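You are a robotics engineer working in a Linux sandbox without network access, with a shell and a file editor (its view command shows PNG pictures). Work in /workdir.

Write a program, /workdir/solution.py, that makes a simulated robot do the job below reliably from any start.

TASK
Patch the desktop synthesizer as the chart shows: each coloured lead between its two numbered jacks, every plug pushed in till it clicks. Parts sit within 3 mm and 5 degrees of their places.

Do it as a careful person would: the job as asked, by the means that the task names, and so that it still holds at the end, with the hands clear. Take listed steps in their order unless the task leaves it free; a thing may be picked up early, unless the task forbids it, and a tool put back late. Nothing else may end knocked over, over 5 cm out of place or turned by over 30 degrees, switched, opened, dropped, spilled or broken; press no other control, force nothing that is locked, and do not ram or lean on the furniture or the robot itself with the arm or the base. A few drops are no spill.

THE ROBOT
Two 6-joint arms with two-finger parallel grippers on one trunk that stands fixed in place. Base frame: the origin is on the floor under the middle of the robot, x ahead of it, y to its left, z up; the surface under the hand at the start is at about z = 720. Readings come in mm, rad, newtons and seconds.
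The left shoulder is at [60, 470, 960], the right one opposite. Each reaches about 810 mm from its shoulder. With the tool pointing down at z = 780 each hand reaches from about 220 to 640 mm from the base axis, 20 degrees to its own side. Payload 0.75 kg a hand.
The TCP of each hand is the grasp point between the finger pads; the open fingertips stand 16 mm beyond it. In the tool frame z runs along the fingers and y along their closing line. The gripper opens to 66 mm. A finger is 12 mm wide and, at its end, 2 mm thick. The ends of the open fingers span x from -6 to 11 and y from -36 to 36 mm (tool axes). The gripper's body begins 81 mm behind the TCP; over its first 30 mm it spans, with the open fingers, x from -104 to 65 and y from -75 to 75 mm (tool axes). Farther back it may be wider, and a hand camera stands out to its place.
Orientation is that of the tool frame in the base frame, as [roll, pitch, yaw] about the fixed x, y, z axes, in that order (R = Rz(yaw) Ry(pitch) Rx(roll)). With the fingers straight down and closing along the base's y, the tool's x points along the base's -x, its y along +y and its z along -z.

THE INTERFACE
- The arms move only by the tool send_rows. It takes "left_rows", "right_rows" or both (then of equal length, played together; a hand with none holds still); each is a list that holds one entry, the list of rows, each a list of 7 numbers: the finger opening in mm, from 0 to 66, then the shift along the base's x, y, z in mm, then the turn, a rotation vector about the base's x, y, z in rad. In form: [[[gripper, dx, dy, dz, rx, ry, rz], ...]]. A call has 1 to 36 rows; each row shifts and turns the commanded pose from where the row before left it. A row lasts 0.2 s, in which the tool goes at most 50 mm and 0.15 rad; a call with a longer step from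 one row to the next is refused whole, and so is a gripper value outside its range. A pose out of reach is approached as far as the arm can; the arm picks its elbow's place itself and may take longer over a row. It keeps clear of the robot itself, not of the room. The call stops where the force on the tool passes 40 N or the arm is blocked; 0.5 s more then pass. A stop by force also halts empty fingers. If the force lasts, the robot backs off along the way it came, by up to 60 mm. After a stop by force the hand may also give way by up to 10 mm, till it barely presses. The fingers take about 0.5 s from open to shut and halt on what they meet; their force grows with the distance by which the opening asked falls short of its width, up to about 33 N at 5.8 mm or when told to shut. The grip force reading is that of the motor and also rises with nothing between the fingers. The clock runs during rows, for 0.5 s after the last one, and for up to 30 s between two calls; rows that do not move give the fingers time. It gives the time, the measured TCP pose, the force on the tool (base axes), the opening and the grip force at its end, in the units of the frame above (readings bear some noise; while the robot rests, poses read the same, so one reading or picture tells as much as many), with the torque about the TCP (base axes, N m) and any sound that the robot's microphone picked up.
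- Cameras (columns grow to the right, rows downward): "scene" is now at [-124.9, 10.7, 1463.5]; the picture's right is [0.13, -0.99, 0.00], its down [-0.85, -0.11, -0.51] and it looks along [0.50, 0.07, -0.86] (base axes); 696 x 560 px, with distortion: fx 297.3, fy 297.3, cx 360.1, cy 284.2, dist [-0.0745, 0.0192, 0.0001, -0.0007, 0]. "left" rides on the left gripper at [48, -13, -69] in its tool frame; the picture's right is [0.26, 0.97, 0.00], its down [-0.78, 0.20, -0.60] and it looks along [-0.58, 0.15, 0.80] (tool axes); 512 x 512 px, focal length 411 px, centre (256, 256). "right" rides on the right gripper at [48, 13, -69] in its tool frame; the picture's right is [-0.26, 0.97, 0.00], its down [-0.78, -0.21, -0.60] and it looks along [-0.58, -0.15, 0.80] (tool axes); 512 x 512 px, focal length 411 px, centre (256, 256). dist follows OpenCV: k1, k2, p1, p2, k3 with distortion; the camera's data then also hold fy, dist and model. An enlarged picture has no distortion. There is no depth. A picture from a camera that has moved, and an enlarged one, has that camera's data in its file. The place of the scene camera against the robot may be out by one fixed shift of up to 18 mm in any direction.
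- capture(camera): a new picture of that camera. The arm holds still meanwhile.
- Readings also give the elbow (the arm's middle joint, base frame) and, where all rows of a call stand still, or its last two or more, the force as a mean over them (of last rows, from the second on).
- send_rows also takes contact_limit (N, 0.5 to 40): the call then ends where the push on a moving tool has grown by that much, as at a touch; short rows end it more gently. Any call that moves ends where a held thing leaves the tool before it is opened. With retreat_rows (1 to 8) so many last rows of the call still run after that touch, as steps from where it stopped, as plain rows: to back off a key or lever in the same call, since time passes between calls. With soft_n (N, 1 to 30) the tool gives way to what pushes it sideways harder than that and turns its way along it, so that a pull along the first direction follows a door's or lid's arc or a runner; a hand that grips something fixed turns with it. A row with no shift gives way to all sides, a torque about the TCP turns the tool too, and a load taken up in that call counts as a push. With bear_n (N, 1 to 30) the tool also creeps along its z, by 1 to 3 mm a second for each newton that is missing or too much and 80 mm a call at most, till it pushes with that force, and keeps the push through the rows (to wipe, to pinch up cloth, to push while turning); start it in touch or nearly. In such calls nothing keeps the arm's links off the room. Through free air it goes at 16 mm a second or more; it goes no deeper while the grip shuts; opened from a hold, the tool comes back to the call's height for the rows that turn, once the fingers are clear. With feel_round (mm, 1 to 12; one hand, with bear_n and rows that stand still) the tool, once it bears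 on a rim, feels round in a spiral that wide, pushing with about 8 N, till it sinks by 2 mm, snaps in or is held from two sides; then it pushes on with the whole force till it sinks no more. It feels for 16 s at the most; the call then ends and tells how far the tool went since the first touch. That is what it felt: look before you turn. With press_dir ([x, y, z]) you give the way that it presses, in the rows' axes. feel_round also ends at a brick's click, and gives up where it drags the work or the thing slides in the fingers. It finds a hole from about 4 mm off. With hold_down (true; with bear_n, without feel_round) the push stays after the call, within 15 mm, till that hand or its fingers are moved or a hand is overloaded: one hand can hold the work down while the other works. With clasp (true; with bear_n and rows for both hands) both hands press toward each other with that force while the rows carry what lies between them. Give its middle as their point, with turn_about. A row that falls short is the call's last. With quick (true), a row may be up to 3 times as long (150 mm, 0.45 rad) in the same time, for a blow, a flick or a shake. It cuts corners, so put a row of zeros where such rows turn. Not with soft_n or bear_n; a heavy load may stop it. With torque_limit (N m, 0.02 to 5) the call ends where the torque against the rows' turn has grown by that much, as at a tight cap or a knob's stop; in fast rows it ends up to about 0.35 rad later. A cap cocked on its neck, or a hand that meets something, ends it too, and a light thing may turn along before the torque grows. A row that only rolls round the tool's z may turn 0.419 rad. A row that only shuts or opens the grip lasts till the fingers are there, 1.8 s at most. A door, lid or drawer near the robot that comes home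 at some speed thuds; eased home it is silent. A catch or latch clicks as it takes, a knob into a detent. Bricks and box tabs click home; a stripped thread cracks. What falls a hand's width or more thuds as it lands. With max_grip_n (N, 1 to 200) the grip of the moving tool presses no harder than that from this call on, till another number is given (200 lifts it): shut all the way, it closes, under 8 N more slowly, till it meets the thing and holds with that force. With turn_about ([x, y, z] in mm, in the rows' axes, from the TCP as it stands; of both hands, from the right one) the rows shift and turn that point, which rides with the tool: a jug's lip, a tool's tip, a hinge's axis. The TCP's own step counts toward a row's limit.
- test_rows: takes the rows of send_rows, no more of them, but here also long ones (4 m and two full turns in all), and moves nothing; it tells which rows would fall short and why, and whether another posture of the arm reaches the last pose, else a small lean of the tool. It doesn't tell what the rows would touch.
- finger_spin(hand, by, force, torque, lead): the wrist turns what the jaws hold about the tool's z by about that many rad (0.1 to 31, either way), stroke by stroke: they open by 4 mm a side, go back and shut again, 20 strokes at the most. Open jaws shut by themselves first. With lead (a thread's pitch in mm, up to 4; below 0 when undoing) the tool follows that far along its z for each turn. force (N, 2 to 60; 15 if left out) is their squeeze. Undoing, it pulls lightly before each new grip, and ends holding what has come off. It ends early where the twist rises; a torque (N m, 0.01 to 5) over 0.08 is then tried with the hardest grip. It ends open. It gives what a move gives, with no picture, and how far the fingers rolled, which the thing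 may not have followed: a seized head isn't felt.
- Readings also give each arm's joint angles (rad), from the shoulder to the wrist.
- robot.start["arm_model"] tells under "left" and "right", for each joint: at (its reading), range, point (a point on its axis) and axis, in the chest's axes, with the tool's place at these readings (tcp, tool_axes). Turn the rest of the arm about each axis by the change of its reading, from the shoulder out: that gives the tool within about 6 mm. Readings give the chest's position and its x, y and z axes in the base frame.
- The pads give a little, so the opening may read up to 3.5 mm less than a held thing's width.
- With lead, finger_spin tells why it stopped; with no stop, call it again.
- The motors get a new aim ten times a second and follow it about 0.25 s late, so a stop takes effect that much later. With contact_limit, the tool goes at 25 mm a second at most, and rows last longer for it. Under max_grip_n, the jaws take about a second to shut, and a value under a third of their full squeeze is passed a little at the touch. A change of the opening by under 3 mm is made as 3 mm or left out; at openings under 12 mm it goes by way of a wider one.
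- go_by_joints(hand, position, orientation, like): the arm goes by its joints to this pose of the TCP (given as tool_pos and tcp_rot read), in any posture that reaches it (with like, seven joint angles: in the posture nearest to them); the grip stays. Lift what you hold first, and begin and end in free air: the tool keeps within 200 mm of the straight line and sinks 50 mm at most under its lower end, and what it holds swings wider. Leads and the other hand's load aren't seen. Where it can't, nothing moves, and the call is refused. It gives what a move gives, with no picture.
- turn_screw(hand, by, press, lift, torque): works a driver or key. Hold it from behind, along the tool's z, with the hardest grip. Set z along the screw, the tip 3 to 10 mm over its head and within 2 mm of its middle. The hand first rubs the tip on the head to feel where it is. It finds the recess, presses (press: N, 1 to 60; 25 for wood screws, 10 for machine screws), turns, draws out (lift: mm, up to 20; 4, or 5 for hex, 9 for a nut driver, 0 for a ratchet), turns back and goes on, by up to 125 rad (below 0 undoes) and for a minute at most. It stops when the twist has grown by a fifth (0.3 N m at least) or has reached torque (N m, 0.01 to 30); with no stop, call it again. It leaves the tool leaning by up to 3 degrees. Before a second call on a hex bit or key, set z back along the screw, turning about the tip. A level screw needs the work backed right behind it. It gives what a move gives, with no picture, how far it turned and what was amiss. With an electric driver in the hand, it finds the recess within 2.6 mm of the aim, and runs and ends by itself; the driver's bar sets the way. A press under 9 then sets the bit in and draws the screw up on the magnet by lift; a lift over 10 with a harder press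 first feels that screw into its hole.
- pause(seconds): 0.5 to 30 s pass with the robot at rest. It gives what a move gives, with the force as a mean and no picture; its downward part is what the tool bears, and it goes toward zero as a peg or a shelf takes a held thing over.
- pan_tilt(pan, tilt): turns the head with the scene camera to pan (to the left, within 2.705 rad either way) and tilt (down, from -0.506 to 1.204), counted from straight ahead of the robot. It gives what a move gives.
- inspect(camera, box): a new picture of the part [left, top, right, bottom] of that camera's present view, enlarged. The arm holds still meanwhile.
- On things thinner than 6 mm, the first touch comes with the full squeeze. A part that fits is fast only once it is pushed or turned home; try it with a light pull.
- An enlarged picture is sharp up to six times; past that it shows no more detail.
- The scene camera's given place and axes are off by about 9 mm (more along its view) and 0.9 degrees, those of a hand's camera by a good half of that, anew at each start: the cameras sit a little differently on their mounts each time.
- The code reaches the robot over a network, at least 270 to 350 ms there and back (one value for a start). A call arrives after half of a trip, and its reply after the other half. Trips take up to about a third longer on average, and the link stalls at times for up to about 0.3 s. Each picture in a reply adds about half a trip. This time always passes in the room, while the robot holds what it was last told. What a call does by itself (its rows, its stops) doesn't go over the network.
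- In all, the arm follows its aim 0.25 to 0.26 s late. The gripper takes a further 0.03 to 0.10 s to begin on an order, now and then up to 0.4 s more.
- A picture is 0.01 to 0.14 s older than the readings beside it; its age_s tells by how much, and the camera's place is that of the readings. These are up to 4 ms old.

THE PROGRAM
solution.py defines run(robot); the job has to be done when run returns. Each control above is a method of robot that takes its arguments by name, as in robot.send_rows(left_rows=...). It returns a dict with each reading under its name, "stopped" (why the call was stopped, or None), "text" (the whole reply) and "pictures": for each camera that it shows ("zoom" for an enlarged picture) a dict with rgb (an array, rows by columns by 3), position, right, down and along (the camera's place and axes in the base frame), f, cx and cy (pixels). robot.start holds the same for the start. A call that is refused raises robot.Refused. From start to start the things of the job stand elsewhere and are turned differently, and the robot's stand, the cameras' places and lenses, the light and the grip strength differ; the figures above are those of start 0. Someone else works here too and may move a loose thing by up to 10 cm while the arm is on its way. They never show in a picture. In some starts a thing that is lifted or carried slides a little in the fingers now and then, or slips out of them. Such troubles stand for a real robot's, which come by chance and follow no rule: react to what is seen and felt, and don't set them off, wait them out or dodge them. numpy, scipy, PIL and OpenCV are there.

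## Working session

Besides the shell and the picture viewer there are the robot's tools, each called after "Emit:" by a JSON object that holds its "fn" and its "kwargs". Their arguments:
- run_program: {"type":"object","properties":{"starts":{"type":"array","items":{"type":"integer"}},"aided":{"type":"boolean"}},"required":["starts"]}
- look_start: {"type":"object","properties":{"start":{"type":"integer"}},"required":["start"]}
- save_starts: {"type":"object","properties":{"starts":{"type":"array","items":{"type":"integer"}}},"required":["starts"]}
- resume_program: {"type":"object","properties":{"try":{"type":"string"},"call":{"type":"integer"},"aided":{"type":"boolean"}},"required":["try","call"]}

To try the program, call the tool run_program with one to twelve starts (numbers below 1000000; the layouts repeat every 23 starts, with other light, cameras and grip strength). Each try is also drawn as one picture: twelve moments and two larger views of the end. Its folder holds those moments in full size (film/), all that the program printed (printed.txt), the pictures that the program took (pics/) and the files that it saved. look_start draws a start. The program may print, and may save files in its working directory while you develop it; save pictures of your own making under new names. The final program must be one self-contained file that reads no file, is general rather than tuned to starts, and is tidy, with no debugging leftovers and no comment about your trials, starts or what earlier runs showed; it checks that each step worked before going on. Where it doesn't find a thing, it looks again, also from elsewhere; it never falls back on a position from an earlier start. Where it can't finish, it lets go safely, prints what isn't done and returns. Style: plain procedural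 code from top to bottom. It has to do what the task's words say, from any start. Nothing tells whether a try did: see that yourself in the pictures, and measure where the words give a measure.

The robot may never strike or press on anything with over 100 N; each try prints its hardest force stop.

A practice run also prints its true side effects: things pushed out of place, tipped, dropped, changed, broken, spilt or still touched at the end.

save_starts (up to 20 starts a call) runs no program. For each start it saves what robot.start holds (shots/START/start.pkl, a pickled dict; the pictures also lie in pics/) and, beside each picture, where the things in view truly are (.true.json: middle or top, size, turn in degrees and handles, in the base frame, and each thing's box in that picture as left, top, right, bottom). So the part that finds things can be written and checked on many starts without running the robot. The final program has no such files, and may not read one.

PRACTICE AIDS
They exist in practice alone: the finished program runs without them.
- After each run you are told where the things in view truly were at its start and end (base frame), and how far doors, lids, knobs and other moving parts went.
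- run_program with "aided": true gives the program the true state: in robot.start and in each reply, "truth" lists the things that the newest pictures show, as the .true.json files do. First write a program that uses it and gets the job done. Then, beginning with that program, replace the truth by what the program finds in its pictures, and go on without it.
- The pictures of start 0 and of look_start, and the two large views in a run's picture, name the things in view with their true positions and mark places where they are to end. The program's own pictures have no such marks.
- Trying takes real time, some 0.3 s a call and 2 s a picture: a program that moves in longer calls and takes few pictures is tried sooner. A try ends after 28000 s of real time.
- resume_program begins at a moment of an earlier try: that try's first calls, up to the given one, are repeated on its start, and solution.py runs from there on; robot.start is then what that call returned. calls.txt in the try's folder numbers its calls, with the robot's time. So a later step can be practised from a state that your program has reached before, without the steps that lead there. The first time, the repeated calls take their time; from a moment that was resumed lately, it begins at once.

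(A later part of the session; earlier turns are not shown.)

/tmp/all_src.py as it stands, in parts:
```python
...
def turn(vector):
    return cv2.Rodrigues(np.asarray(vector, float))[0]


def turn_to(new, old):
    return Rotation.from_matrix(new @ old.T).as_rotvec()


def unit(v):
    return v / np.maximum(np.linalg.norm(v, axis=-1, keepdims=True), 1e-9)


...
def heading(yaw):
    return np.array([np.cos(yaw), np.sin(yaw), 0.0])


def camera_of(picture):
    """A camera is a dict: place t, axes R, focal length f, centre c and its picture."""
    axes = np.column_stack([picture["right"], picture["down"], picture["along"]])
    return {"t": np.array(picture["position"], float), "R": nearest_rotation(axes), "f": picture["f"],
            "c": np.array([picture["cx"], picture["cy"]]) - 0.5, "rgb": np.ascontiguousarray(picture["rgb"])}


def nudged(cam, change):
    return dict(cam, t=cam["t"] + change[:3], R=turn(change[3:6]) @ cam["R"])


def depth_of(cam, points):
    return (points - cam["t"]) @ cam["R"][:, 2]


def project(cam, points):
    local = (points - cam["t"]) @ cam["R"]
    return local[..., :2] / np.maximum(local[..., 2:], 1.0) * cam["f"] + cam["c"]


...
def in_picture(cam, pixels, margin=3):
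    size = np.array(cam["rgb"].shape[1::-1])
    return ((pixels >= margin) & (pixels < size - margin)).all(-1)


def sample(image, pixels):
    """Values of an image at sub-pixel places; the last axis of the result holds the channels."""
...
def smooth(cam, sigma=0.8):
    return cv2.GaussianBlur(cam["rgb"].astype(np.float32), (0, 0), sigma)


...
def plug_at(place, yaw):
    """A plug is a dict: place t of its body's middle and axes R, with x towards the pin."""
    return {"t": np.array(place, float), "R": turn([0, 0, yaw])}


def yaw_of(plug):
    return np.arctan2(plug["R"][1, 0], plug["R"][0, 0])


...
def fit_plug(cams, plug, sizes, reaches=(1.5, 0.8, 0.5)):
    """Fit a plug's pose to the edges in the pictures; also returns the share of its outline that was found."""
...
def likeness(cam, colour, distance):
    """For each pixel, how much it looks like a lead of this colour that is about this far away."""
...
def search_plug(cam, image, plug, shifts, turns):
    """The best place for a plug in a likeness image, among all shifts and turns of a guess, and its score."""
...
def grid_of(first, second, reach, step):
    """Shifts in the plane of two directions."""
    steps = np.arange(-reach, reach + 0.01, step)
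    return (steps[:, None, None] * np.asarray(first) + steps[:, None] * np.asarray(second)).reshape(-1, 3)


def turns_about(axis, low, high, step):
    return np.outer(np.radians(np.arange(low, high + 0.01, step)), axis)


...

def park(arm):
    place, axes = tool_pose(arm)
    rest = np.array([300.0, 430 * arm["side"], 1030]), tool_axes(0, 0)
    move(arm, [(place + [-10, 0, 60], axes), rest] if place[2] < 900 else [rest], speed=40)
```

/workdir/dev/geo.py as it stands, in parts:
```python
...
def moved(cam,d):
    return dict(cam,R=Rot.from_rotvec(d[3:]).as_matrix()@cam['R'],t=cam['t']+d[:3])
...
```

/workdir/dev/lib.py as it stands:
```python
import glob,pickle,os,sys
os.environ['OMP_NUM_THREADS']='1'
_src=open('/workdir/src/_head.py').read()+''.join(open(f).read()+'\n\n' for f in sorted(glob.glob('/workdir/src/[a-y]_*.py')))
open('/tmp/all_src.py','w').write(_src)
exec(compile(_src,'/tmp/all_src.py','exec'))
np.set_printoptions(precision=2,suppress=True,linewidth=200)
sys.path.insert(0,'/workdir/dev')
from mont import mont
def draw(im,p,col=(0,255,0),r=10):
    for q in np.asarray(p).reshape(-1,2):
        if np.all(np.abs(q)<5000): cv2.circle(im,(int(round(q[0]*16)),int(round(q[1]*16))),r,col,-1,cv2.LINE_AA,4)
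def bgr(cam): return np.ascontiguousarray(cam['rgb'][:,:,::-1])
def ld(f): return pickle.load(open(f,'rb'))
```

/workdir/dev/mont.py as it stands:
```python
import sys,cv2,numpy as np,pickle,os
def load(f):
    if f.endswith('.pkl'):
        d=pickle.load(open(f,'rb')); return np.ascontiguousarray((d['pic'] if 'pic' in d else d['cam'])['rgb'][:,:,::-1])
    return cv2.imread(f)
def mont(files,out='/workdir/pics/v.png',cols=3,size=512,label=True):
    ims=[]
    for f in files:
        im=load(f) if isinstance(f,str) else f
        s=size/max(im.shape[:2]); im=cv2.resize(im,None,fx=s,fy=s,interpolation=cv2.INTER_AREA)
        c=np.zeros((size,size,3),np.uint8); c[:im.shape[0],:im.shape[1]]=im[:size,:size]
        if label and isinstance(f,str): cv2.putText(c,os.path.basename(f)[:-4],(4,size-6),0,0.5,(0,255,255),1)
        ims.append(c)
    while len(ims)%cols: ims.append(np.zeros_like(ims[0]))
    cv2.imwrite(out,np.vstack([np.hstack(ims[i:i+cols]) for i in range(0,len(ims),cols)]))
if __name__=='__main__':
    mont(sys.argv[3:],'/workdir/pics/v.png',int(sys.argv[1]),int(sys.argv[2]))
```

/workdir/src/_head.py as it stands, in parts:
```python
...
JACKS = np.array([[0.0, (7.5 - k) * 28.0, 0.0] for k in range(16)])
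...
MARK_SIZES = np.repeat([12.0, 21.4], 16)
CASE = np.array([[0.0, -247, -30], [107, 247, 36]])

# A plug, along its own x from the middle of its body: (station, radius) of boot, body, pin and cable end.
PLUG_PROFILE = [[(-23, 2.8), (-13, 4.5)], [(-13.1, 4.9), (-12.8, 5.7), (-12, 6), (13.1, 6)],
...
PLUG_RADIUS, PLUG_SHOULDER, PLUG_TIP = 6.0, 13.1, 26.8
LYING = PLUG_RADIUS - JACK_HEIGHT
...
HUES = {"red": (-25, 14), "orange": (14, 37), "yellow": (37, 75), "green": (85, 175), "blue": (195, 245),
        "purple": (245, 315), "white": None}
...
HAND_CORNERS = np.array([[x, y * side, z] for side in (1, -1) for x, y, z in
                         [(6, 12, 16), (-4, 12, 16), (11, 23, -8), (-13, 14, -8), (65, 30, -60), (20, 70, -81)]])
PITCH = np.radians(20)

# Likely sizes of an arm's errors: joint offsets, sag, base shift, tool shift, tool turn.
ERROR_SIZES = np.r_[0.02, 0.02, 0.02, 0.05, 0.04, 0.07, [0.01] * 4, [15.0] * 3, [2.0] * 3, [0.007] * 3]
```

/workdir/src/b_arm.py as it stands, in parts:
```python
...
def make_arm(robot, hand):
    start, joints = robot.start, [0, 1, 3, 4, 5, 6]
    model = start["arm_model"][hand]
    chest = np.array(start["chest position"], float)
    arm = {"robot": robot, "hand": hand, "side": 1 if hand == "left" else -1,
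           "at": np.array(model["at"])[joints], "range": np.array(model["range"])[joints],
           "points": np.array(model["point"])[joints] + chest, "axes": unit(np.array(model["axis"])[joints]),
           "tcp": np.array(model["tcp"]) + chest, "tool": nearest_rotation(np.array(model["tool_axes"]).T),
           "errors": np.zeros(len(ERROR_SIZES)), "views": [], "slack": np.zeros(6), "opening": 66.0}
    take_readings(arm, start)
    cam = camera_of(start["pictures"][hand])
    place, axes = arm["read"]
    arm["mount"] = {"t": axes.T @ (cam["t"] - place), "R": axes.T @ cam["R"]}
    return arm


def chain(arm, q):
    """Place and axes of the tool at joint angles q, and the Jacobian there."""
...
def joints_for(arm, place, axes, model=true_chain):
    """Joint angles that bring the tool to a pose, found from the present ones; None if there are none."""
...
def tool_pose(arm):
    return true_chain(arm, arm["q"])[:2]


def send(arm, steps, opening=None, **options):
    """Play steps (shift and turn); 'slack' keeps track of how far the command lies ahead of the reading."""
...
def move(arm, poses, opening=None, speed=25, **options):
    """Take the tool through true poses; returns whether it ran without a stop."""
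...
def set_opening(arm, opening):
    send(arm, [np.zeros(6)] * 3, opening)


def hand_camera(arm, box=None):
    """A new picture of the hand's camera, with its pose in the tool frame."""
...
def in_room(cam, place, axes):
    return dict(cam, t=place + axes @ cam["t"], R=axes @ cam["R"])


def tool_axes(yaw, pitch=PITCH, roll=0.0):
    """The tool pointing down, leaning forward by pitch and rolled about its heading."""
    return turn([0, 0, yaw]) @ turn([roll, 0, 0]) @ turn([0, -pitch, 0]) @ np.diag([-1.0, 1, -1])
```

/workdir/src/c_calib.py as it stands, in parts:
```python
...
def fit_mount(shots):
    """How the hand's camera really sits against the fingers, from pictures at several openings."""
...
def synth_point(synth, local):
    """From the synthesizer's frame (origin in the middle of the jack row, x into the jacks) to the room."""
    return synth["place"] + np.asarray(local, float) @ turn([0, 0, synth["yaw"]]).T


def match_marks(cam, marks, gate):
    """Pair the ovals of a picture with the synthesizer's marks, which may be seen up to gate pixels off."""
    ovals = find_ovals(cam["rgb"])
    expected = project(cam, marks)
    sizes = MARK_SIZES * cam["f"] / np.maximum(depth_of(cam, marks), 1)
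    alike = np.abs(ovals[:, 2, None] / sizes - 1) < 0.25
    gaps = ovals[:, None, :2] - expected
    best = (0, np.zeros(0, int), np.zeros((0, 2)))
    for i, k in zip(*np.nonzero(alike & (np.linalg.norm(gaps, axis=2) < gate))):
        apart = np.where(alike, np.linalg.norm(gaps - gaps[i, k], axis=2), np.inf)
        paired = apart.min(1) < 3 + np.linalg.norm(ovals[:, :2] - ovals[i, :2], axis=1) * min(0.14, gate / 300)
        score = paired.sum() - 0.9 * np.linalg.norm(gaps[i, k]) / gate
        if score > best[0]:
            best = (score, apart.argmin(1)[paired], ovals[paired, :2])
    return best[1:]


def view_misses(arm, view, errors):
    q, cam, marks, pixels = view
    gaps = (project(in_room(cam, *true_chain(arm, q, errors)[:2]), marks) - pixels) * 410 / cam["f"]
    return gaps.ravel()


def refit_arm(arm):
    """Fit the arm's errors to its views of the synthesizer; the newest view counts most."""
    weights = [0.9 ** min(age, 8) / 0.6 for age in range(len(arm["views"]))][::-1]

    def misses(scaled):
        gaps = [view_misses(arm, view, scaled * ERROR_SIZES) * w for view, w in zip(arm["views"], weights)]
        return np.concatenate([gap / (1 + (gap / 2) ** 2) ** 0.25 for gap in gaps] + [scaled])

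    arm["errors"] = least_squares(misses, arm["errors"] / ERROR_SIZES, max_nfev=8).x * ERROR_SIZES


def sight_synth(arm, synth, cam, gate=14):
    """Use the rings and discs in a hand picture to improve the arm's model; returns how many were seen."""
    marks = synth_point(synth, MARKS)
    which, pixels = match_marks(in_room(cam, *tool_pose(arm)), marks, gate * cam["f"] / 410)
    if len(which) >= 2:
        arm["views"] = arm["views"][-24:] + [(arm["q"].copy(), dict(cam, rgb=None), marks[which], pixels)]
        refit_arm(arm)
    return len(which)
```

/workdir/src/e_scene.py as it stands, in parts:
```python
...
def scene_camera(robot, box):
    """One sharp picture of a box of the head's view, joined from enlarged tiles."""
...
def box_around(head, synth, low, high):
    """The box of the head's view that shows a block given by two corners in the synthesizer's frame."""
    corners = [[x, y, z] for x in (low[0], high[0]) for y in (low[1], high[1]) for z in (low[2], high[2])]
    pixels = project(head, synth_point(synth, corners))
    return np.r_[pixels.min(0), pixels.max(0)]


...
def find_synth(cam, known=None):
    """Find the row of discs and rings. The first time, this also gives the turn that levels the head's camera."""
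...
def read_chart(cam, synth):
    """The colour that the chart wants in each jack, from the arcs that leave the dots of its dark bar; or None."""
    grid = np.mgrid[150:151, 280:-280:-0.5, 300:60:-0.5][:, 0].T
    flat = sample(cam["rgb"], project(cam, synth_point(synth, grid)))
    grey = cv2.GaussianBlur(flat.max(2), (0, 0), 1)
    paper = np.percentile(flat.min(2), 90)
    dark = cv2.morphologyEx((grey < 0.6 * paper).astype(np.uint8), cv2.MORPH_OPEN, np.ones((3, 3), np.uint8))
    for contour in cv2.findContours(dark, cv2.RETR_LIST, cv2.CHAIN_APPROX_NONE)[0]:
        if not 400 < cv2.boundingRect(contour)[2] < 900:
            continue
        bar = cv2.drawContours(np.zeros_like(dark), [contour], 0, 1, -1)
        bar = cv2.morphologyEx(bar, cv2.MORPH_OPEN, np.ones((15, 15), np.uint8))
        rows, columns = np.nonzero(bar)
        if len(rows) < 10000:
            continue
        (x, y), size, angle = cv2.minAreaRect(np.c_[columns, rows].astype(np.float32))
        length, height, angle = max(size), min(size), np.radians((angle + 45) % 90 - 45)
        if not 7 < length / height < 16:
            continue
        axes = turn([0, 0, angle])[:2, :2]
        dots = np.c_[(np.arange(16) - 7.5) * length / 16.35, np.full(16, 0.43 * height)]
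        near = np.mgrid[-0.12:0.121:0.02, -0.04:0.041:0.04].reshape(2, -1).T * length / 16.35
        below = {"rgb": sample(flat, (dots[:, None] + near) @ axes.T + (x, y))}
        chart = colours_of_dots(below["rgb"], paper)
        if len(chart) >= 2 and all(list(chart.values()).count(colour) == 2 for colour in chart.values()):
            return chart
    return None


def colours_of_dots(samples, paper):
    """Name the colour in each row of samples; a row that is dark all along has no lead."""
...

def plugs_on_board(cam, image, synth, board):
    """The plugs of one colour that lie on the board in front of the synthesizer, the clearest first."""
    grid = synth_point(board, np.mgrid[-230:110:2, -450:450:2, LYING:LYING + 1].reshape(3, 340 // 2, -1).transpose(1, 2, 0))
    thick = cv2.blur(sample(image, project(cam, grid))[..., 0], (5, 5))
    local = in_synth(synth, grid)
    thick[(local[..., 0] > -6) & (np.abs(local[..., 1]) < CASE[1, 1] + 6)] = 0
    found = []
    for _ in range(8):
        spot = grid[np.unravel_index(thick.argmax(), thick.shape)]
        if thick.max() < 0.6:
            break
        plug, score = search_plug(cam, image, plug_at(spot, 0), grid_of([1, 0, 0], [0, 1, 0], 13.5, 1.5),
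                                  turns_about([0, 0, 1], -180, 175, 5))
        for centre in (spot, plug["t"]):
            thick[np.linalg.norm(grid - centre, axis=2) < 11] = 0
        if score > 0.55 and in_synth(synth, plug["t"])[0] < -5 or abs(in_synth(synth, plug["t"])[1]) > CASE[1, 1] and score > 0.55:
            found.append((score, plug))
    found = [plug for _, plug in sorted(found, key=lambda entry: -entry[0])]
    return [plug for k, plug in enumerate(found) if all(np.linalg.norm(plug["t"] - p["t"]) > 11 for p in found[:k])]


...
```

View /workdir/pics/v.png

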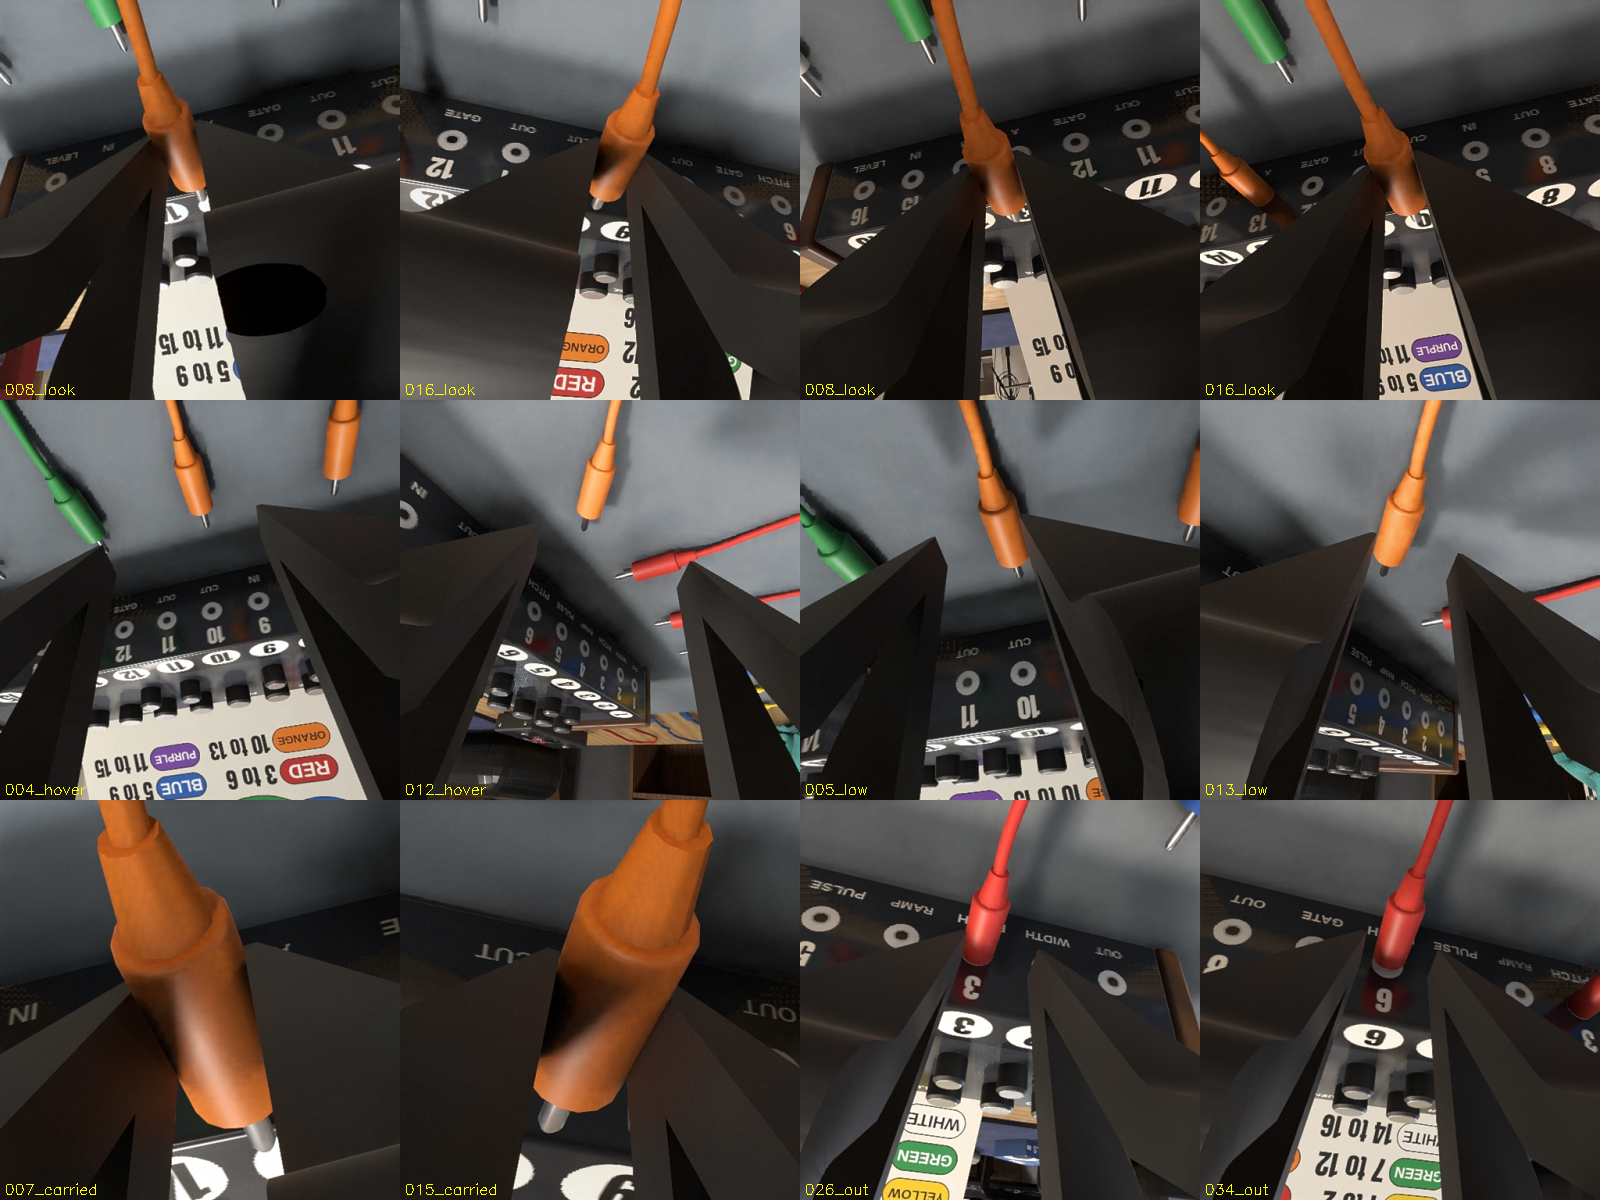

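```bash
cd /workdir && cp -r src /tmp/src_old && python3 - <<'E'
import re
def sub(f,a,b):
    s=open(f).read(); assert s.count(a)==1,(f,a,s.count(a)); open(f,'w').write(s.replace(a,b))
# head
sub('src/_head.py','PITCH = np.radians(20)\n','PITCH = np.radians(20)\nUP = np.array([0.0, 0, 1])\n')
sub('src/_head.py','CASE = np.array([[0.0, -247, -30], [107, 247, 36]])\n','CASE = np.array([[0.0, -247, -30], [107, 247, 36]])\nBOARD = np.array([[-230.0, -450, -30], [30, 450, 30]])\n')
sub('src/_head.py','ERROR_SIZES = np.r_[0.02, 0.02, 0.02, 0.05, 0.04, 0.07, [0.01] * 4, [15.0] * 3, [2.0] * 3, [0.007] * 3]\n',
'ERROR_SIZES = np.r_[0.02, 0.02, 0.02, 0.05, 0.04, 0.07, [0.01] * 4, [15.0] * 3, [2.0] * 3, [0.007] * 3]\nJOINT_STIFFNESS = np.array([68.0, 200, 350, 55, 85, 30])\n')
# arm
sub('src/b_arm.py','''    arm["mount"] = {"t": axes.T @ (cam["t"] - place), "R": axes.T @ cam["R"]}
''','''    arm["mount"] = {"t": axes.T @ (cam["t"] - place), "R": axes.T @ cam["R"]}
    arm["lens"] = {"f": cam["f"], "c": cam["c"]}
''')
# calib
sub('src/c_calib.py','''        score = paired.sum() - 0.9 * np.linalg.norm(gaps[i, k]) / gate
''','''        missing = in_picture(cam, expected + gaps[i, k], sizes[:, None] / 2) & (apart.min(0) > sizes)
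        score = paired.sum() - 0.7 * missing[16:].sum() * (gate > sizes.max()) - 0.9 * np.linalg.norm(gaps[i, k]) / gate
''')
sub('src/c_calib.py','best = (0, np.zeros(0, int), np.zeros((0, 2)))','best = (-np.inf, np.zeros(0, int), np.zeros((0, 2)))')
sub('src/c_calib.py','''    """Fit the arm's errors to its views of the synthesizer; the newest view counts most."""
    weights = [0.9 ** min(age, 8) / 0.6 for age in range(len(arm["views"]))][::-1]
''','''    """Fit the arm's errors to its views of the synthesizer; views from postures like the present one count most."""
    weights = [1.7 / np.sqrt(1 + np.sum((view[0] - arm["q"]) ** 2) / 0.25 ** 2) for view in arm["views"]]
    weights[-1] *= 1.5
''')
sub('src/c_calib.py','arm["views"] = arm["views"][-24:] + [(arm["q"].copy(), dict(cam, rgb=None), marks[which], pixels)]',
 'view = (arm["q"].copy(), dict(cam, rgb=None), marks[which], pixels)\n        arm["views"] = arm["views"][:5] + arm["views"][5:][-14:] + [view]')
s=open('src/c_calib.py').read().rstrip('\n')+'''


def calibrate(arm, synth):
    """Learn how the hand's camera sits and where the arm truly goes; returns whether the views agree."""
    side = arm["side"]

    def go(x, y, z, pitch, roll=0.0):
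        return move(arm, [(synth_point(synth, [x, y * side, z]), tool_axes(synth["yaw"], pitch, roll * side))], 66, 35)

    arm["views"], arm["errors"] = [], np.zeros(len(ERROR_SIZES))
    go(-110, 200, 45, 0)
    shots = [(hand_camera(arm), arm["width"])]
    set_opening(arm, 44)
    mount, share = fit_mount(shots + [(hand_camera(arm), arm["width"])])
    if share > 0.4:
        arm["mount"] = mount
    for pose in [(-15, 210, 120, 0), (-110, 180, 100, PITCH), (-20, 160, 90, 0), (-60, 150, 25, 0.5), (-40, 90, 50, PITCH, -0.2)]:
        if go(*pose):
            sight_synth(arm, synth, hand_camera(arm), [130, 50, 35][min(len(arm["views"]), 2)])
    park(arm)
    misses = [np.abs(view_misses(arm, view, arm["errors"])).mean() for view in arm["views"]]
    return len(misses) >= 4 and max(misses) < 2.5
'''
open('src/c_calib.py','w').write(s)
s=open('src/b_arm.py').read().rstrip('\n')+'''


def park(arm):
    """Take the hand up and out to its side, clear of the work and of the head's view."""
    place, axes = tool_pose(arm)
    rest = np.array([300.0, 430 * arm["side"], 1030]), tool_axes(0, 0)
    return move(arm, [(place + [-10, 0, 60], axes), rest] if place[2] < 880 else [rest], speed=40)
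'''
open('src/b_arm.py','w').write(s)
# scene
s=open('src/e_scene.py').read()
s=s.replace('''        below = {"rgb": sample(flat, (dots[:, None] + near) @ axes.T + (x, y))}
        chart = colours_of_dots(below["rgb"], paper)
''','''        chart = colours_of_dots(sample(flat, (dots[:, None] + near) @ axes.T + (x, y)), paper)
''')
s=s[:s.index('def plugs_on_board')]+'''def board_grid(board):
    """Points 2 mm apart over the board, at the height of a lying plug's middle."""
    x, y = np.mgrid[-220:110:2, -430:431:2]
    return synth_point(board, np.dstack([x, y, np.full(x.shape, LYING)]))


def beside_synth(synth, points, margin):
    local = in_synth(synth, points)
    return (local[..., 0] < -margin) | (np.abs(local[..., 1]) > CASE[1, 1] + margin)


def plugs_on_board(cam, image, synth, board):
    """The plugs of one colour that lie on the board, the clearest first."""
    grid = board_grid(board)
    thick = cv2.blur(sample(image, project(cam, grid))[..., 0], (5, 5)) * beside_synth(synth, grid, 6)
    found = []
    for _ in range(10):
        spot = grid[np.unravel_index(thick.argmax(), thick.shape)]
        if thick.max() < 0.5:
            break
        plug, score = search_plug(cam, image, plug_at(spot, 0), grid_of([1, 0, 0], [0, 1, 0], 13.5, 1.5),
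                                  turns_about(UP, -180, 175, 5))
        for centre in (spot, plug["t"]):
            thick[np.linalg.norm(grid - centre, axis=2) < 11] = 0
        if score > 0.55 and beside_synth(synth, plug["t"], 5):
            found.append(dict(plug, score=score))
    found.sort(key=lambda plug: -plug["score"])
    return [plug for k, plug in enumerate(found) if not any(overlap(plug, other) for other in found[:k])]


def overlap(plug, other):
    return (np.abs((plug["t"] - other["t"]) @ other["R"]) < [26, 8, 8]).all()


def plug_in_jack(cam, image, synth, jack):
    """The plug that sticks in a jack, home or not, or None."""
    shifts = np.outer(np.arange(-3, 14, 0.5), -heading(synth["yaw"]))
    plug, score = search_plug(cam, image, jack_plug(synth, jack), shifts, np.zeros((1, 3)))
    return dict(fit_plug([cam], plug, np.array([2, 0.5, 0.01, 0.01, 0.01, 0.03]))[0], score=score) if score > 0.5 else None
'''
open('src/e_scene.py','w').write(s)
E
cat > src/f_hands.py <<'E'
# ---------------------------------------------------------------- where the hand can work

def in_synth(synth, points):
    return (points - synth["place"]) @ turn([0, 0, synth["yaw"]])


def jack_plug(synth, jack):
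    """The pose of a plug that is home in a jack."""
    return plug_at(synth_point(synth, JACKS[jack] - [PLUG_SHOULDER, 0, 0]), synth["yaw"])


def gap_of(synth, plug):
    """How far a plug in a jack is short of home."""
    return -in_synth(synth, plug["t"])[0] - PLUG_SHOULDER


def elbow_at(arm, synth, place, axes):
    """The elbow's bend at a pose; 0 if elbow or wrist have no room to spare or the hand meets the synthesizer."""
    corners = in_synth(synth, place + HAND_CORNERS @ axes.T)
    if ((corners > CASE[0] - 1) & (corners < CASE[1] + 1)).all(1).any():
        return 0
    q = joints_for(arm, place, axes)
    return q[2] if q is not None and q[2] > 0.62 and abs(q[4]) > 0.2 and (np.abs(q[[3, 5]]) < 2.9).all() else 0


def grips_for(arm, synth, plug, facing=1):
    """The tool poses in which the arm can take a plug by its body, facing the way of its pin or against it."""
    side, yaw = arm["side"], yaw_of(plug) + np.pi * (facing < 0)
    for pitch, roll in np.radians([(20, 0), (12, 0), (20, -10 * side), (28, -10 * side), (20, 10 * side), (3, 0)]):
        axes = tool_axes(yaw, pitch, roll)
        drop = max(-(axes @ corner)[2] for corner in [(6.35, 7, 16), (6.35, -7, 16)]) - (PLUG_RADIUS - 0.8)
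        point = np.array([2.0, 0, (drop + 2 * axes[2, 0]) / -axes[2, 2]])
        place = plug["t"] - (1 + 12 * max(PITCH - pitch, 0)) * plug["R"][:, 0] - axes @ point
        if elbow_at(arm, synth, place, axes):
            yield place, axes


def in_hand(plug, place, axes):
    return {"t": axes.T @ (plug["t"] - place), "R": axes.T @ plug["R"]}


def tool_for(held, goal, roll=0.0):
    """The tool pose that brings a held plug to a level pose, rolled about the plug's axis."""
    along = held["R"][:, 0]
    up = unit(along * along[2] - UP)
    axes = goal["R"] @ turn([roll, 0, 0]) @ np.array([along, np.cross(up, along), up])
    return goal["t"] - axes @ held["t"], axes


def plugging_poses(arm, synth, held, jack, filled):
    """The (strain, tool pose) in which the arm can push the held plug home, the easiest first."""
    side, found = arm["side"], []
    for roll in [0, -9, 9, -17] + ([] if jack - side in filled else [-27]):
        place, axes = tool_for(held, jack_plug(synth, jack), np.radians(roll * side))
        elbow = elbow_at(arm, synth, place, axes)
        if elbow and joints_for(arm, place + 22 * heading(synth["yaw"]), axes) is not None:
            found.append((abs(roll) / 100 + 1.5 * max(0.95 - elbow, 0), (place, axes)))
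    return sorted(found, key=lambda entry: entry[0])


# ---------------------------------------------------------------- handling a plug

def glide(arm, pose, offsets):
    """Approach a pose through offsets in short steps, making up for the arm's lag; returns whether it got there."""
    for k, offset in enumerate(offsets[1:]):
        place, axes = tool_pose(arm)
        lag = np.r_[pose[0] + offsets[k] - place, turn_to(pose[1], axes) * (k == 0)] * (0.9 if k < 2 else 0.55)
        lag = np.clip(lag, -np.repeat([12, 0.1], 3), np.repeat([12, 0.1], 3))
        if send(arm, [(np.r_[offset - offsets[k], 0, 0, 0] + lag) / 2] * 2)["stopped"]:
            return False
    return np.linalg.norm(pose[0] + offsets[-1] - tool_pose(arm)[0]) < 5


def raised(pose, by):
    return pose[0] + by * UP, pose[1]


def drawn_back(pose, by):
    return pose[0] - by * pose[1][:, 2], pose[1]


def let_go(arm):
    set_opening(arm, 21)
    move(arm, [drawn_back(tool_pose(arm), 35)], speed=12)


def see_plug(arm, synth, colour, plug, reach):
    """Measure a plug with the hand's camera, within reach mm of where it is expected; None if it isn't there."""
    cam = hand_camera(arm)
    sight_synth(arm, synth, cam)
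    cam = in_room(cam, *tool_pose(arm))
    image = likeness(cam, colour, depth_of(cam, plug["t"]))
    found, score = search_plug(cam, image, plug, grid_of([1, 0, 0], [0, 1, 0], reach, reach / 14),
                               turns_about(UP, -2 * reach, 2 * reach, reach / 4))
    fitted, share = fit_plug([cam], found, np.array([3, 3, 1.5, 0.06, 0.06, 0.1]))
    return fitted if share > 0.45 and score > 0.3 else found if score > 0.55 else None


def see_held(arm, colour, held):
    """Measure how the plug sits in the shut fingers; None if they hold anything else."""
    if not 8.5 < arm["width"] < 12.3:
        return None
    middle = project(dict(arm["mount"], **arm["lens"]), held["t"] - 3 * held["R"][:, 0])
    cam = hand_camera(arm, np.clip(np.r_[middle - 105, middle + 105], 0, 511))
    along = held["R"][:, 0]
    found, score = search_plug(cam, likeness(cam, colour, depth_of(cam, held["t"])), held,
                               grid_of(along, 0.55 * np.cross(along, [0, 1, 0]), 9, 0.75), turns_about([0, 1, 0], -24, 24, 4))
    sizes = np.array([1, 0.5, 1, 0.01, 0.04, 0.01])
    fitted, share = max((fit_plug([cam], start, sizes, (1.5, 0.8, 0.4, 0.25)) for start in (held, found)), key=lambda fit: fit[1])
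    return fitted if share > 0.4 else None


def take_plug(arm, synth, colour, plug, facing, choice):
    """Close the fingers on a plug's body; returns its pose in the hand, or None with the hand open and clear."""
    def grip_of(plug):
        grips = list(grips_for(arm, synth, plug, facing))
        return grips[choice % len(grips)] if grips else None

    grip = grip_of(plug)
    for height, opening, reach in ((62, 44, 13), (20, 24, 5)):
        view = drawn_back(grip, height)
        if not move(arm, [raised(view, 70), view] if height > 50 else [view], opening, speed=height * 0.55):
            return None
        plug = see_plug(arm, synth, colour, plug, reach)
        if plug is None:
            return None
        grip = grip_of(plug) or grip
    if glide(arm, grip, np.outer([20, 13, 7.5, 4, 1.5, 0], -grip[1][:, 2])):
        held = in_hand(plug, *tool_pose(arm))
        set_opening(arm, 0)
        along = held["R"][:, 0]
        held = see_held(arm, colour, {"t": held["t"] * [1, 0, 1], "R": turn(np.cross(along, unit(along * [1, 0, 1]))) @ held["R"]})
        if held is not None:
            return held
    let_go(arm)
    return None


def carry(arm, synth, pose):
    """Lift the plug over the leads and take it to a pose, by a way that keeps off the synthesizer."""
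    lifted = raised(tool_pose(arm), 50)
    way = [lifted]
    behind = in_synth(synth, lifted[0])[0] + 45
    if behind > 0:
        way.append((lifted[0] - behind * heading(synth["yaw"]), lifted[1]))
    return move(arm, way + [pose], speed=15)


def put_down(arm, synth, held, spot):
    """Lay the held plug on the board and let go."""
    pose = raised(tool_for(held, spot), 1)
    if move(arm, [raised(pose, 60), raised(pose, 16)], speed=15):
        glide(arm, pose, np.outer([16, 9, 4, 1.5, 0], UP))
    let_go(arm)


def pin_at(arm, synth, held, jack):
    """Where the held plug's tip is against the mouth of a jack: depth, left, up."""
    place, axes = tool_pose(arm)
    return in_synth(synth, place + axes @ (held["t"] + PLUG_TIP * held["R"][:, 0])) - JACKS[jack]


def slide_pin(arm, synth, held, jack, way, aim):
    """Slide the pin along its jack, in (way 1) or out (way -1); returns 'home', 'out', 'missed' or 'stuck'.

    Where the pin stalls, the command leads by just the bend that more force along the jack gives the soft joints,
    so that the plug is pushed straight and doesn't jam.
    """
    frame, ahead = turn([0, 0, synth["yaw"]]), heading(synth["yaw"])
    free, force, stride, blocked, inside, outcome = arm["slack"].copy(), 0.0, 0.0, 0.0, False, "stuck"
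    pin = pin_at(arm, synth, held, jack)
    depth = pin[0]
    for _ in range(26):
        short, depth = stride - way * (pin[0] - depth), pin[0]
        if not inside and depth > 3:
            aim, inside = pin * [0, 1, 0.7 if way > 0 else 1], True
        more = max(np.clip(3 * short / max(stride, 0.8), -2, 3), -force) if depth > 2 else 0.0
        blocked = 0.0 if depth > 2 else blocked + short
        if way > 0 and blocked > 4:
            outcome = "missed"
            break
        if force + more > (23 if way > 0 else 12) or depth > 19 or more > 0 and np.linalg.norm(arm["force"]) > 34:
            break
        force, stride = force + more, 2.5 if depth < 7 or way < 0 else 0.9
        jacobian = chain(arm, arm["q"])[2]
        bend = jacobian @ (jacobian[:3].T @ (way * ahead + 0.2 * UP * (way > 0)) / 1000 / JOINT_STIFFNESS)
        advance = way * (stride - short * (depth > 2))
        straighten = 0.6 * np.cross(tool_pose(arm)[1] @ held["R"][:, 0], ahead)
        step = np.r_[frame @ ([advance, 0, 0] + 0.5 * (aim - pin) * [0, not inside, 1]), np.clip(straighten, -0.04, 0.04)]
        reply = send(arm, [(step + bend * more) / 2] * 2)
        pin = pin_at(arm, synth, held, jack)
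        if any(word in str(reply.get("heard")) for word in ("snap", "click")) and way > 0 and pin[0] > 8:
            outcome = "home"
        elif pin[0] < -4 and way < 0:
            return "out"
        if outcome == "home" or reply["stopped"]:
            break
    if arm["slack"].any():
        send(arm, [(free * (0.5 if inside else 1) - arm["slack"]) / 2] * 2)
    return outcome


def plug_in(arm, job, colour, held, jack):
    """Take the held plug to its jack and push it home; returns 'home', 'stuck', 'lost' or 'held'."""
    side = arm["side"]
    for attempt, (inward, upward) in enumerate([(0.4, -0.35), (1.5, -0.35), (0.4, 0.9), (0.4, -1.6), (-0.9, -0.35)]):
        synth = job["synth"]
        ahead, poses = heading(synth["yaw"]), plugging_poses(arm, synth, held, jack, job["home"])
        if not poses:
            return "held"
        choice = attempt // 2 % len(poses)
        pose = poses[choice][1]
        look = raised((pose[0] - 4 * ahead, pose[1]), 68)
        if attempt == 0:
            carry(arm, synth, look)
        else:
            move(arm, [(pose[0] - 38 * ahead + 12 * UP, pose[1]), look], speed=15)
        held = see_held(arm, colour, held)
        if held is None:
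            return "lost"
        if sight_synth(arm, synth, hand_camera(arm)) < 2 and survey(job) and job["synth"] is not synth:
            continue
        poses = plugging_poses(arm, synth, held, jack, job["home"]) or poses
        aim = np.array([0, -inward * side, upward])
        pose = poses[min(choice, len(poses) - 1)][1]
        way = [(24, 12), (18, 8), (13, 4.5), (9, 2.2), (6, 0.8), (3.5, 0.2), (1, 0)]
        offsets = [turn([0, 0, synth["yaw"]]) @ (aim + [PLUG_SHOULDER - PLUG_TIP - back, 0, up]) for back, up in way]
        if not (move(arm, [(pose[0] + offsets[0], pose[1])], speed=15) and glide(arm, pose, offsets)):
            continue
        outcome = slide_pin(arm, synth, held, jack, 1, aim)
        if outcome == "home":
            return outcome
        if pin_at(arm, synth, held, jack)[0] > 6 and attempt > 0 or slide_pin(arm, synth, held, jack, -1, aim) != "out":
            return "stuck"
    return "held"
E
cat > src/g_job.py <<'E'
# ---------------------------------------------------------------- the job

def find_job(robot):
    """Find the synthesizer and read the chart, from several turns of the head if need be; None if that fails."""
    for pan, tilt, box in [(0, 0.9, [150, 200, 550, 360]), (0, 0.85, [90, 170, 610, 420]), (0.15, 0.95, [90, 120, 610, 420]),
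                           (-0.15, 0.95, [90, 120, 610, 420])]:
        robot.pan_tilt(pan=float(pan), tilt=tilt)
        head = camera_of(robot.capture(camera="scene")["pictures"]["scene"])
        synth = find_synth(scene_camera(robot, box))
        if synth is None:
            continue
        head = nudged(head, synth["levelling"])
        cam = scene_camera(robot, box_around(head, synth, (150, -260, 100), (190, 260, 290)))
        chart = read_chart(nudged(cam, synth["levelling"]), synth)
        if chart is not None:
            return {"robot": robot, "head": head, "synth": synth, "board": synth, "chart": chart, "home": set(), "tries": {}}
    return None


def survey(job):
    """A new picture of the board; follows the synthesizer if it has moved. Returns whether that was seen."""
    synth = job["synth"]
    cam = nudged(scene_camera(job["robot"], box_around(job["head"], job["board"], *BOARD)), synth["levelling"])
    job["cam"], job["images"] = cam, {}
    found = find_synth(cam, synth)
    if found is not None and np.abs(synth_point(found, JACKS) - synth_point(synth, JACKS)).max() > 1.2:
        job["synth"] = found
    return found is not None


def image_of(job, colour):
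    if colour not in job["images"]:
        job["images"][colour] = likeness(job["cam"], colour, depth_of(job["cam"], job["synth"]["place"]))
    return job["images"][colour]


def lead_state(job, colour):
    """What the newest survey shows of a lead: its empty jacks, its loose plugs, and its plugs that aren't home."""
    cam, synth, image = job["cam"], job["synth"], image_of(job, colour)
    seen = {jack: plug_in_jack(cam, image, synth, jack) for jack, wanted in job["chart"].items() if wanted == colour}
    empty = [jack for jack, plug in seen.items() if plug is None]
    loose = plugs_on_board(cam, image, synth, job["board"]) if empty else []
    for jack, plug in seen.items():
        if plug is None and len(loose) >= len(empty) or plug is not None and gap_of(synth, plug) > 3:
            job["home"].discard(jack)
    empty = [jack for jack in empty if jack not in job["home"]]
    return empty, loose[:len(empty)], {jack: plug for jack, plug in seen.items() if plug and jack not in job["home"]}


def pairing_cost(synth, plug, jack, loose, empty):
    """Low where taking this plug to this jack first neither drags, crosses nor covers the lead's other plug."""
    goal = jack_plug(synth, jack)["t"]
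    cost = 0.1 * np.linalg.norm(plug["t"] - goal)
    for other in loose:
        if other is not plug:
            cost += max(np.linalg.norm(other["t"] - goal) - 150, 0)
            cost += 100 * ((plug["t"][1] > other["t"][1]) != (jack == min(empty)))
            cost += 80 * (abs(in_synth(synth, other["t"])[1] - JACKS[jack, 1]) < 25)
    return cost


def best_arm(job, arms, plug, jack):
    """The arm that can both take this plug and push it into this jack most easily, or None."""
    synth, able = job["synth"], []
    for arm in arms:
        grip = next(grips_for(arm, synth, plug), None)
        poses = plugging_poses(arm, synth, in_hand(plug, *grip), jack, job["home"]) if grip else []
        if poses:
            across = -arm["side"] * (plug["t"][1] + 2 * jack_plug(synth, jack)["t"][1]) / 3000
            able.append((poses[0][0] + across + 0.4 * job["tries"].get((jack, arm["hand"]), 0), arm))
    return min(able, key=lambda entry: entry[0])[1] if able else None


def free_spots(job, colour, near):
    """Places on the board where a plug can be laid clear of the other leads, the nearest to a point first."""
    synth, grid = job["synth"], board_grid(job["board"])
    others = np.max([image_of(job, name) for name in set(job["chart"].values()) - {colour}], 0)
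    clutter = cv2.blur(sample(others, project(job["cam"], grid))[..., 0], (19, 31))[25:-20:5, 15:-15:5]
    grid = grid[25:-20:5, 15:-15:5]
    cost = 1500 * clutter + 0.3 * np.linalg.norm(grid - near, axis=2) + 1e6 * (in_synth(synth, grid)[..., 0] > -70)
    return [plug_at(grid.reshape(-1, 3)[k], synth["yaw"]) for k in np.argsort(cost, None)[:400] if cost.flat[k] < 1e6]


def pass_over(job, arms, colour, plug, jack):
    """Move a plug that no arm can take straight to its jack to a place from where one can."""
    synth = job["synth"]
    spots = free_spots(job, colour, (plug["t"] + jack_plug(synth, jack)["t"]) / 2)
    for facing in (1, -1):
        for arm in arms:
            grip = next(grips_for(arm, synth, plug, facing), None)
            for spot in spots if grip else []:
                spot = dict(spot, R=turn([0, 0, yaw_of(plug) * 0.5 * (facing < 0)]) @ spot["R"])
                if elbow_at(arm, synth, *tool_for(in_hand(plug, *grip), spot)) and best_arm(job, arms, spot, jack):
                    held = take_plug(arm, synth, colour, plug, facing, job["tries"][jack] // 3)
                    if held is not None:
                        carry(arm, synth, raised(tool_for(held, spot), 60))
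                        put_down(arm, synth, held, spot)
                    park(arm)
                    return


def fit_one(job, arms, colour, plug, jack, in_jack):
    """One try at getting a plug home, from the board or from where it sticks in its jack."""
    arm = best_arm(job, arms, plug, jack)
    job["tries"][jack] = job["tries"].get(jack, 0) + 1
    if arm is None:
        if not in_jack:
            pass_over(job, arms, colour, plug, jack)
        return
    tries = job["tries"][jack, arm["hand"]] = job["tries"].get((jack, arm["hand"]), 0) + 1
    if tries == 3:
        calibrate(arm, job["synth"])
    held = take_plug(arm, job["synth"], colour, plug, 1, (tries - 1) // 2)
    if held is not None:
        if in_jack:
            outcome = slide_pin(arm, job["synth"], held, jack, 1, np.zeros(3))
        else:
            outcome = plug_in(arm, job, colour, held, jack)
        if outcome in ("held", "lost") and arm["width"] > 3:
            put_down(arm, job["synth"], held, free_spots(job, colour, plug["t"])[0])
        else:
            let_go(arm)
        if outcome in ("home", "stuck"):
            seen = see_plug(arm, job["synth"], colour, jack_plug(job["synth"], jack), 8)
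            if outcome == "home" or in_jack and seen is not None and gap_of(job["synth"], seen) < 0.8:
                job["home"].add(jack)
    park(arm)


def work_on_lead(job, arms, colour):
    """Do the next thing that a lead needs; returns whether there was anything that could be done."""
    empty, loose, short = lead_state(job, colour)
    tasks = [(-1, plug, jack) for jack, plug in short.items()]
    tasks += [(pairing_cost(job["synth"], plug, jack, loose, empty), plug, jack) for plug in loose for jack in empty]
    tasks = [task for task in tasks if job["tries"].get(task[2], 0) < 7]
    if tasks:
        _, plug, jack = min(tasks, key=lambda task: task[0] + 60 * max(job["tries"].get(task[2], 0) - 1, 0))
        fit_one(job, arms, colour, plug, jack, jack in short)
    return bool(tasks)


def patch(job, arms):
    """Patch the leads from the middle of the board outwards, until a survey shows nothing more to do."""
    survey(job)
    offsets = {colour: abs(sum(in_synth(job["synth"], plug["t"])[1] for plug in lead_state(job, colour)[1]))
               for colour in set(job["chart"].values())}
    order = sorted(offsets, key=offsets.get)
    while any(work_on_lead(job, arms, colour) for colour in order):
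        survey(job)


def run(robot):
    arms = [make_arm(robot, hand) for hand in ("left", "right")]
    for arm in arms:
        park(arm)
    job = find_job(robot)
    if job is None:
        print("Not done: the synthesizer or its chart was not found.")
        return
    able = [arm for arm in arms if calibrate(arm, job["synth"]) or calibrate(arm, job["synth"])]
    try:
        patch(job, able)
    except robot.Refused as refusal:
        print("The robot refused a move:", refusal)
        for arm in arms:
            let_go(arm)
            park(arm)
    for jack in sorted(set(job["chart"]) - job["home"]):
        print(f"Not done: the {job['chart'][jack]} plug is not home in jack {jack + 1}.")
    if len(job["home"]) == len(job["chart"]):
        print("All leads are patched and every plug has clicked home.")
E
cat > dev/s1.py <<'E'
exec(open('/workdir/dev/lib.py').read())
import time
d=ld('runs/024_start101/001_scene.pkl'); t=time.time()
s=find_synth(d['over'])
cam=nudged(d['mat'],s['levelling'])
for c in HUES:
    t=time.time(); im=likeness(cam,c,900); print(c,[(in_synth(s,p['t'])[:2].round(),round(np.degrees(yaw_of(p)-s['yaw'])),round(p['score'],2)) for p in plugs_on_board(cam,im,s,s)],round(time.time()-t,1))
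hsv=cv2.cvtColor(smooth(cam)/255,cv2.COLOR_RGB2HSV)
for p in [(-120,240,-30),(-30,240,-30),(-30,-300,-30),(50,-300,-30),(-71,272,-24),(-71,208,-24)]: print(p,sample(hsv,project(cam,synth_point(s,[p]))))
E
python3 dev/s1.py
```

```text
red [(array([-70., 152.]), 0, np.float64(1.0)), (array([-70.,  88.]), -2, np.float64(1.0)), (array([-119.,  156.]), 170, np.float64(0.57))] 0.4
orange [(array([-70.,  32.]), 0, np.float64(1.0)), (array([-70., -32.]), 0, np.float64(1.0))] 0.4
yellow [(array([-69., 328.]), 0, np.float64(1.0)), (array([-69., 392.]), 0, np.float64(1.0))] 0.4
green [(array([-70., -88.]), 0, np.float64(1.0)), (array([ -70., -152.]), 0, np.float64(1.0)), (array([-136.,  -82.]), 165, np.float64(0.57))] 0.3
blue [(array([-69., 208.]), 0, np.float64(0.98)), (array([-69., 272.]), 0, np.float64(0.98)), (array([-203.,  232.]), -97, np.float64(0.57)), (array([-181.,  210.]), -35, np.float64(0.57)), (array([-189.,  266.]), 51, np.float64(0.56))] 0.3
purple [(array([ -70., -328.]), 0, np.float64(1.0)), (array([ -70., -392.]), -2, np.float64(1.0))] 0.3
white [(array([ -69., -273.]), 0, np.float64(0.92)), (array([ -62., -207.]), 5, np.float64(0.88)), (array([-57., 407.]), -10, np.float64(0.69)), (array([-169.,  408.]), -175, np.float64(0.62))] 0.4
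(-120, 240, -30) [[209.92   0.2    0.47]]
(-30, 240, -30) [[209.36   0.18   0.36]]
(-30, -300, -30) [[210.64   0.2    0.43]]
(50, -300, -30) [[211.3    0.18   0.42]]
(-71, 272, -24) [[220.8    0.65   0.76]]
(-71, 208, -24) [[220.63   0.65   0.76]]
```

```bash
cd /workdir && python3 - <<'E'
exec(open('/workdir/dev/lib.py').read())
d=ld('runs/024_start101/001_scene.pkl')
s=find_synth(d['over'])
cam=nudged(d['mat'],s['levelling'])
ims=[]
a=bgr(cam)[200:450,850:1250]
w=likeness(cam,'white',900)[200:450,850:1250]
b=likeness(cam,'blue',900)[200:450,100:500]
out=np.vstack([np.hstack([a,cv2.cvtColor((w*255).astype(np.uint8),cv2.COLOR_GRAY2BGR)]),np.hstack([bgr(cam)[200:450,100:500],cv2.cvtColor((b*255).astype(np.uint8),cv2.COLOR_GRAY2BGR)])])
cv2.imwrite('pics/v.png',cv2.resize(out,None,fx=1.8,fy=1.8))
E
```

```text
(no output)
```

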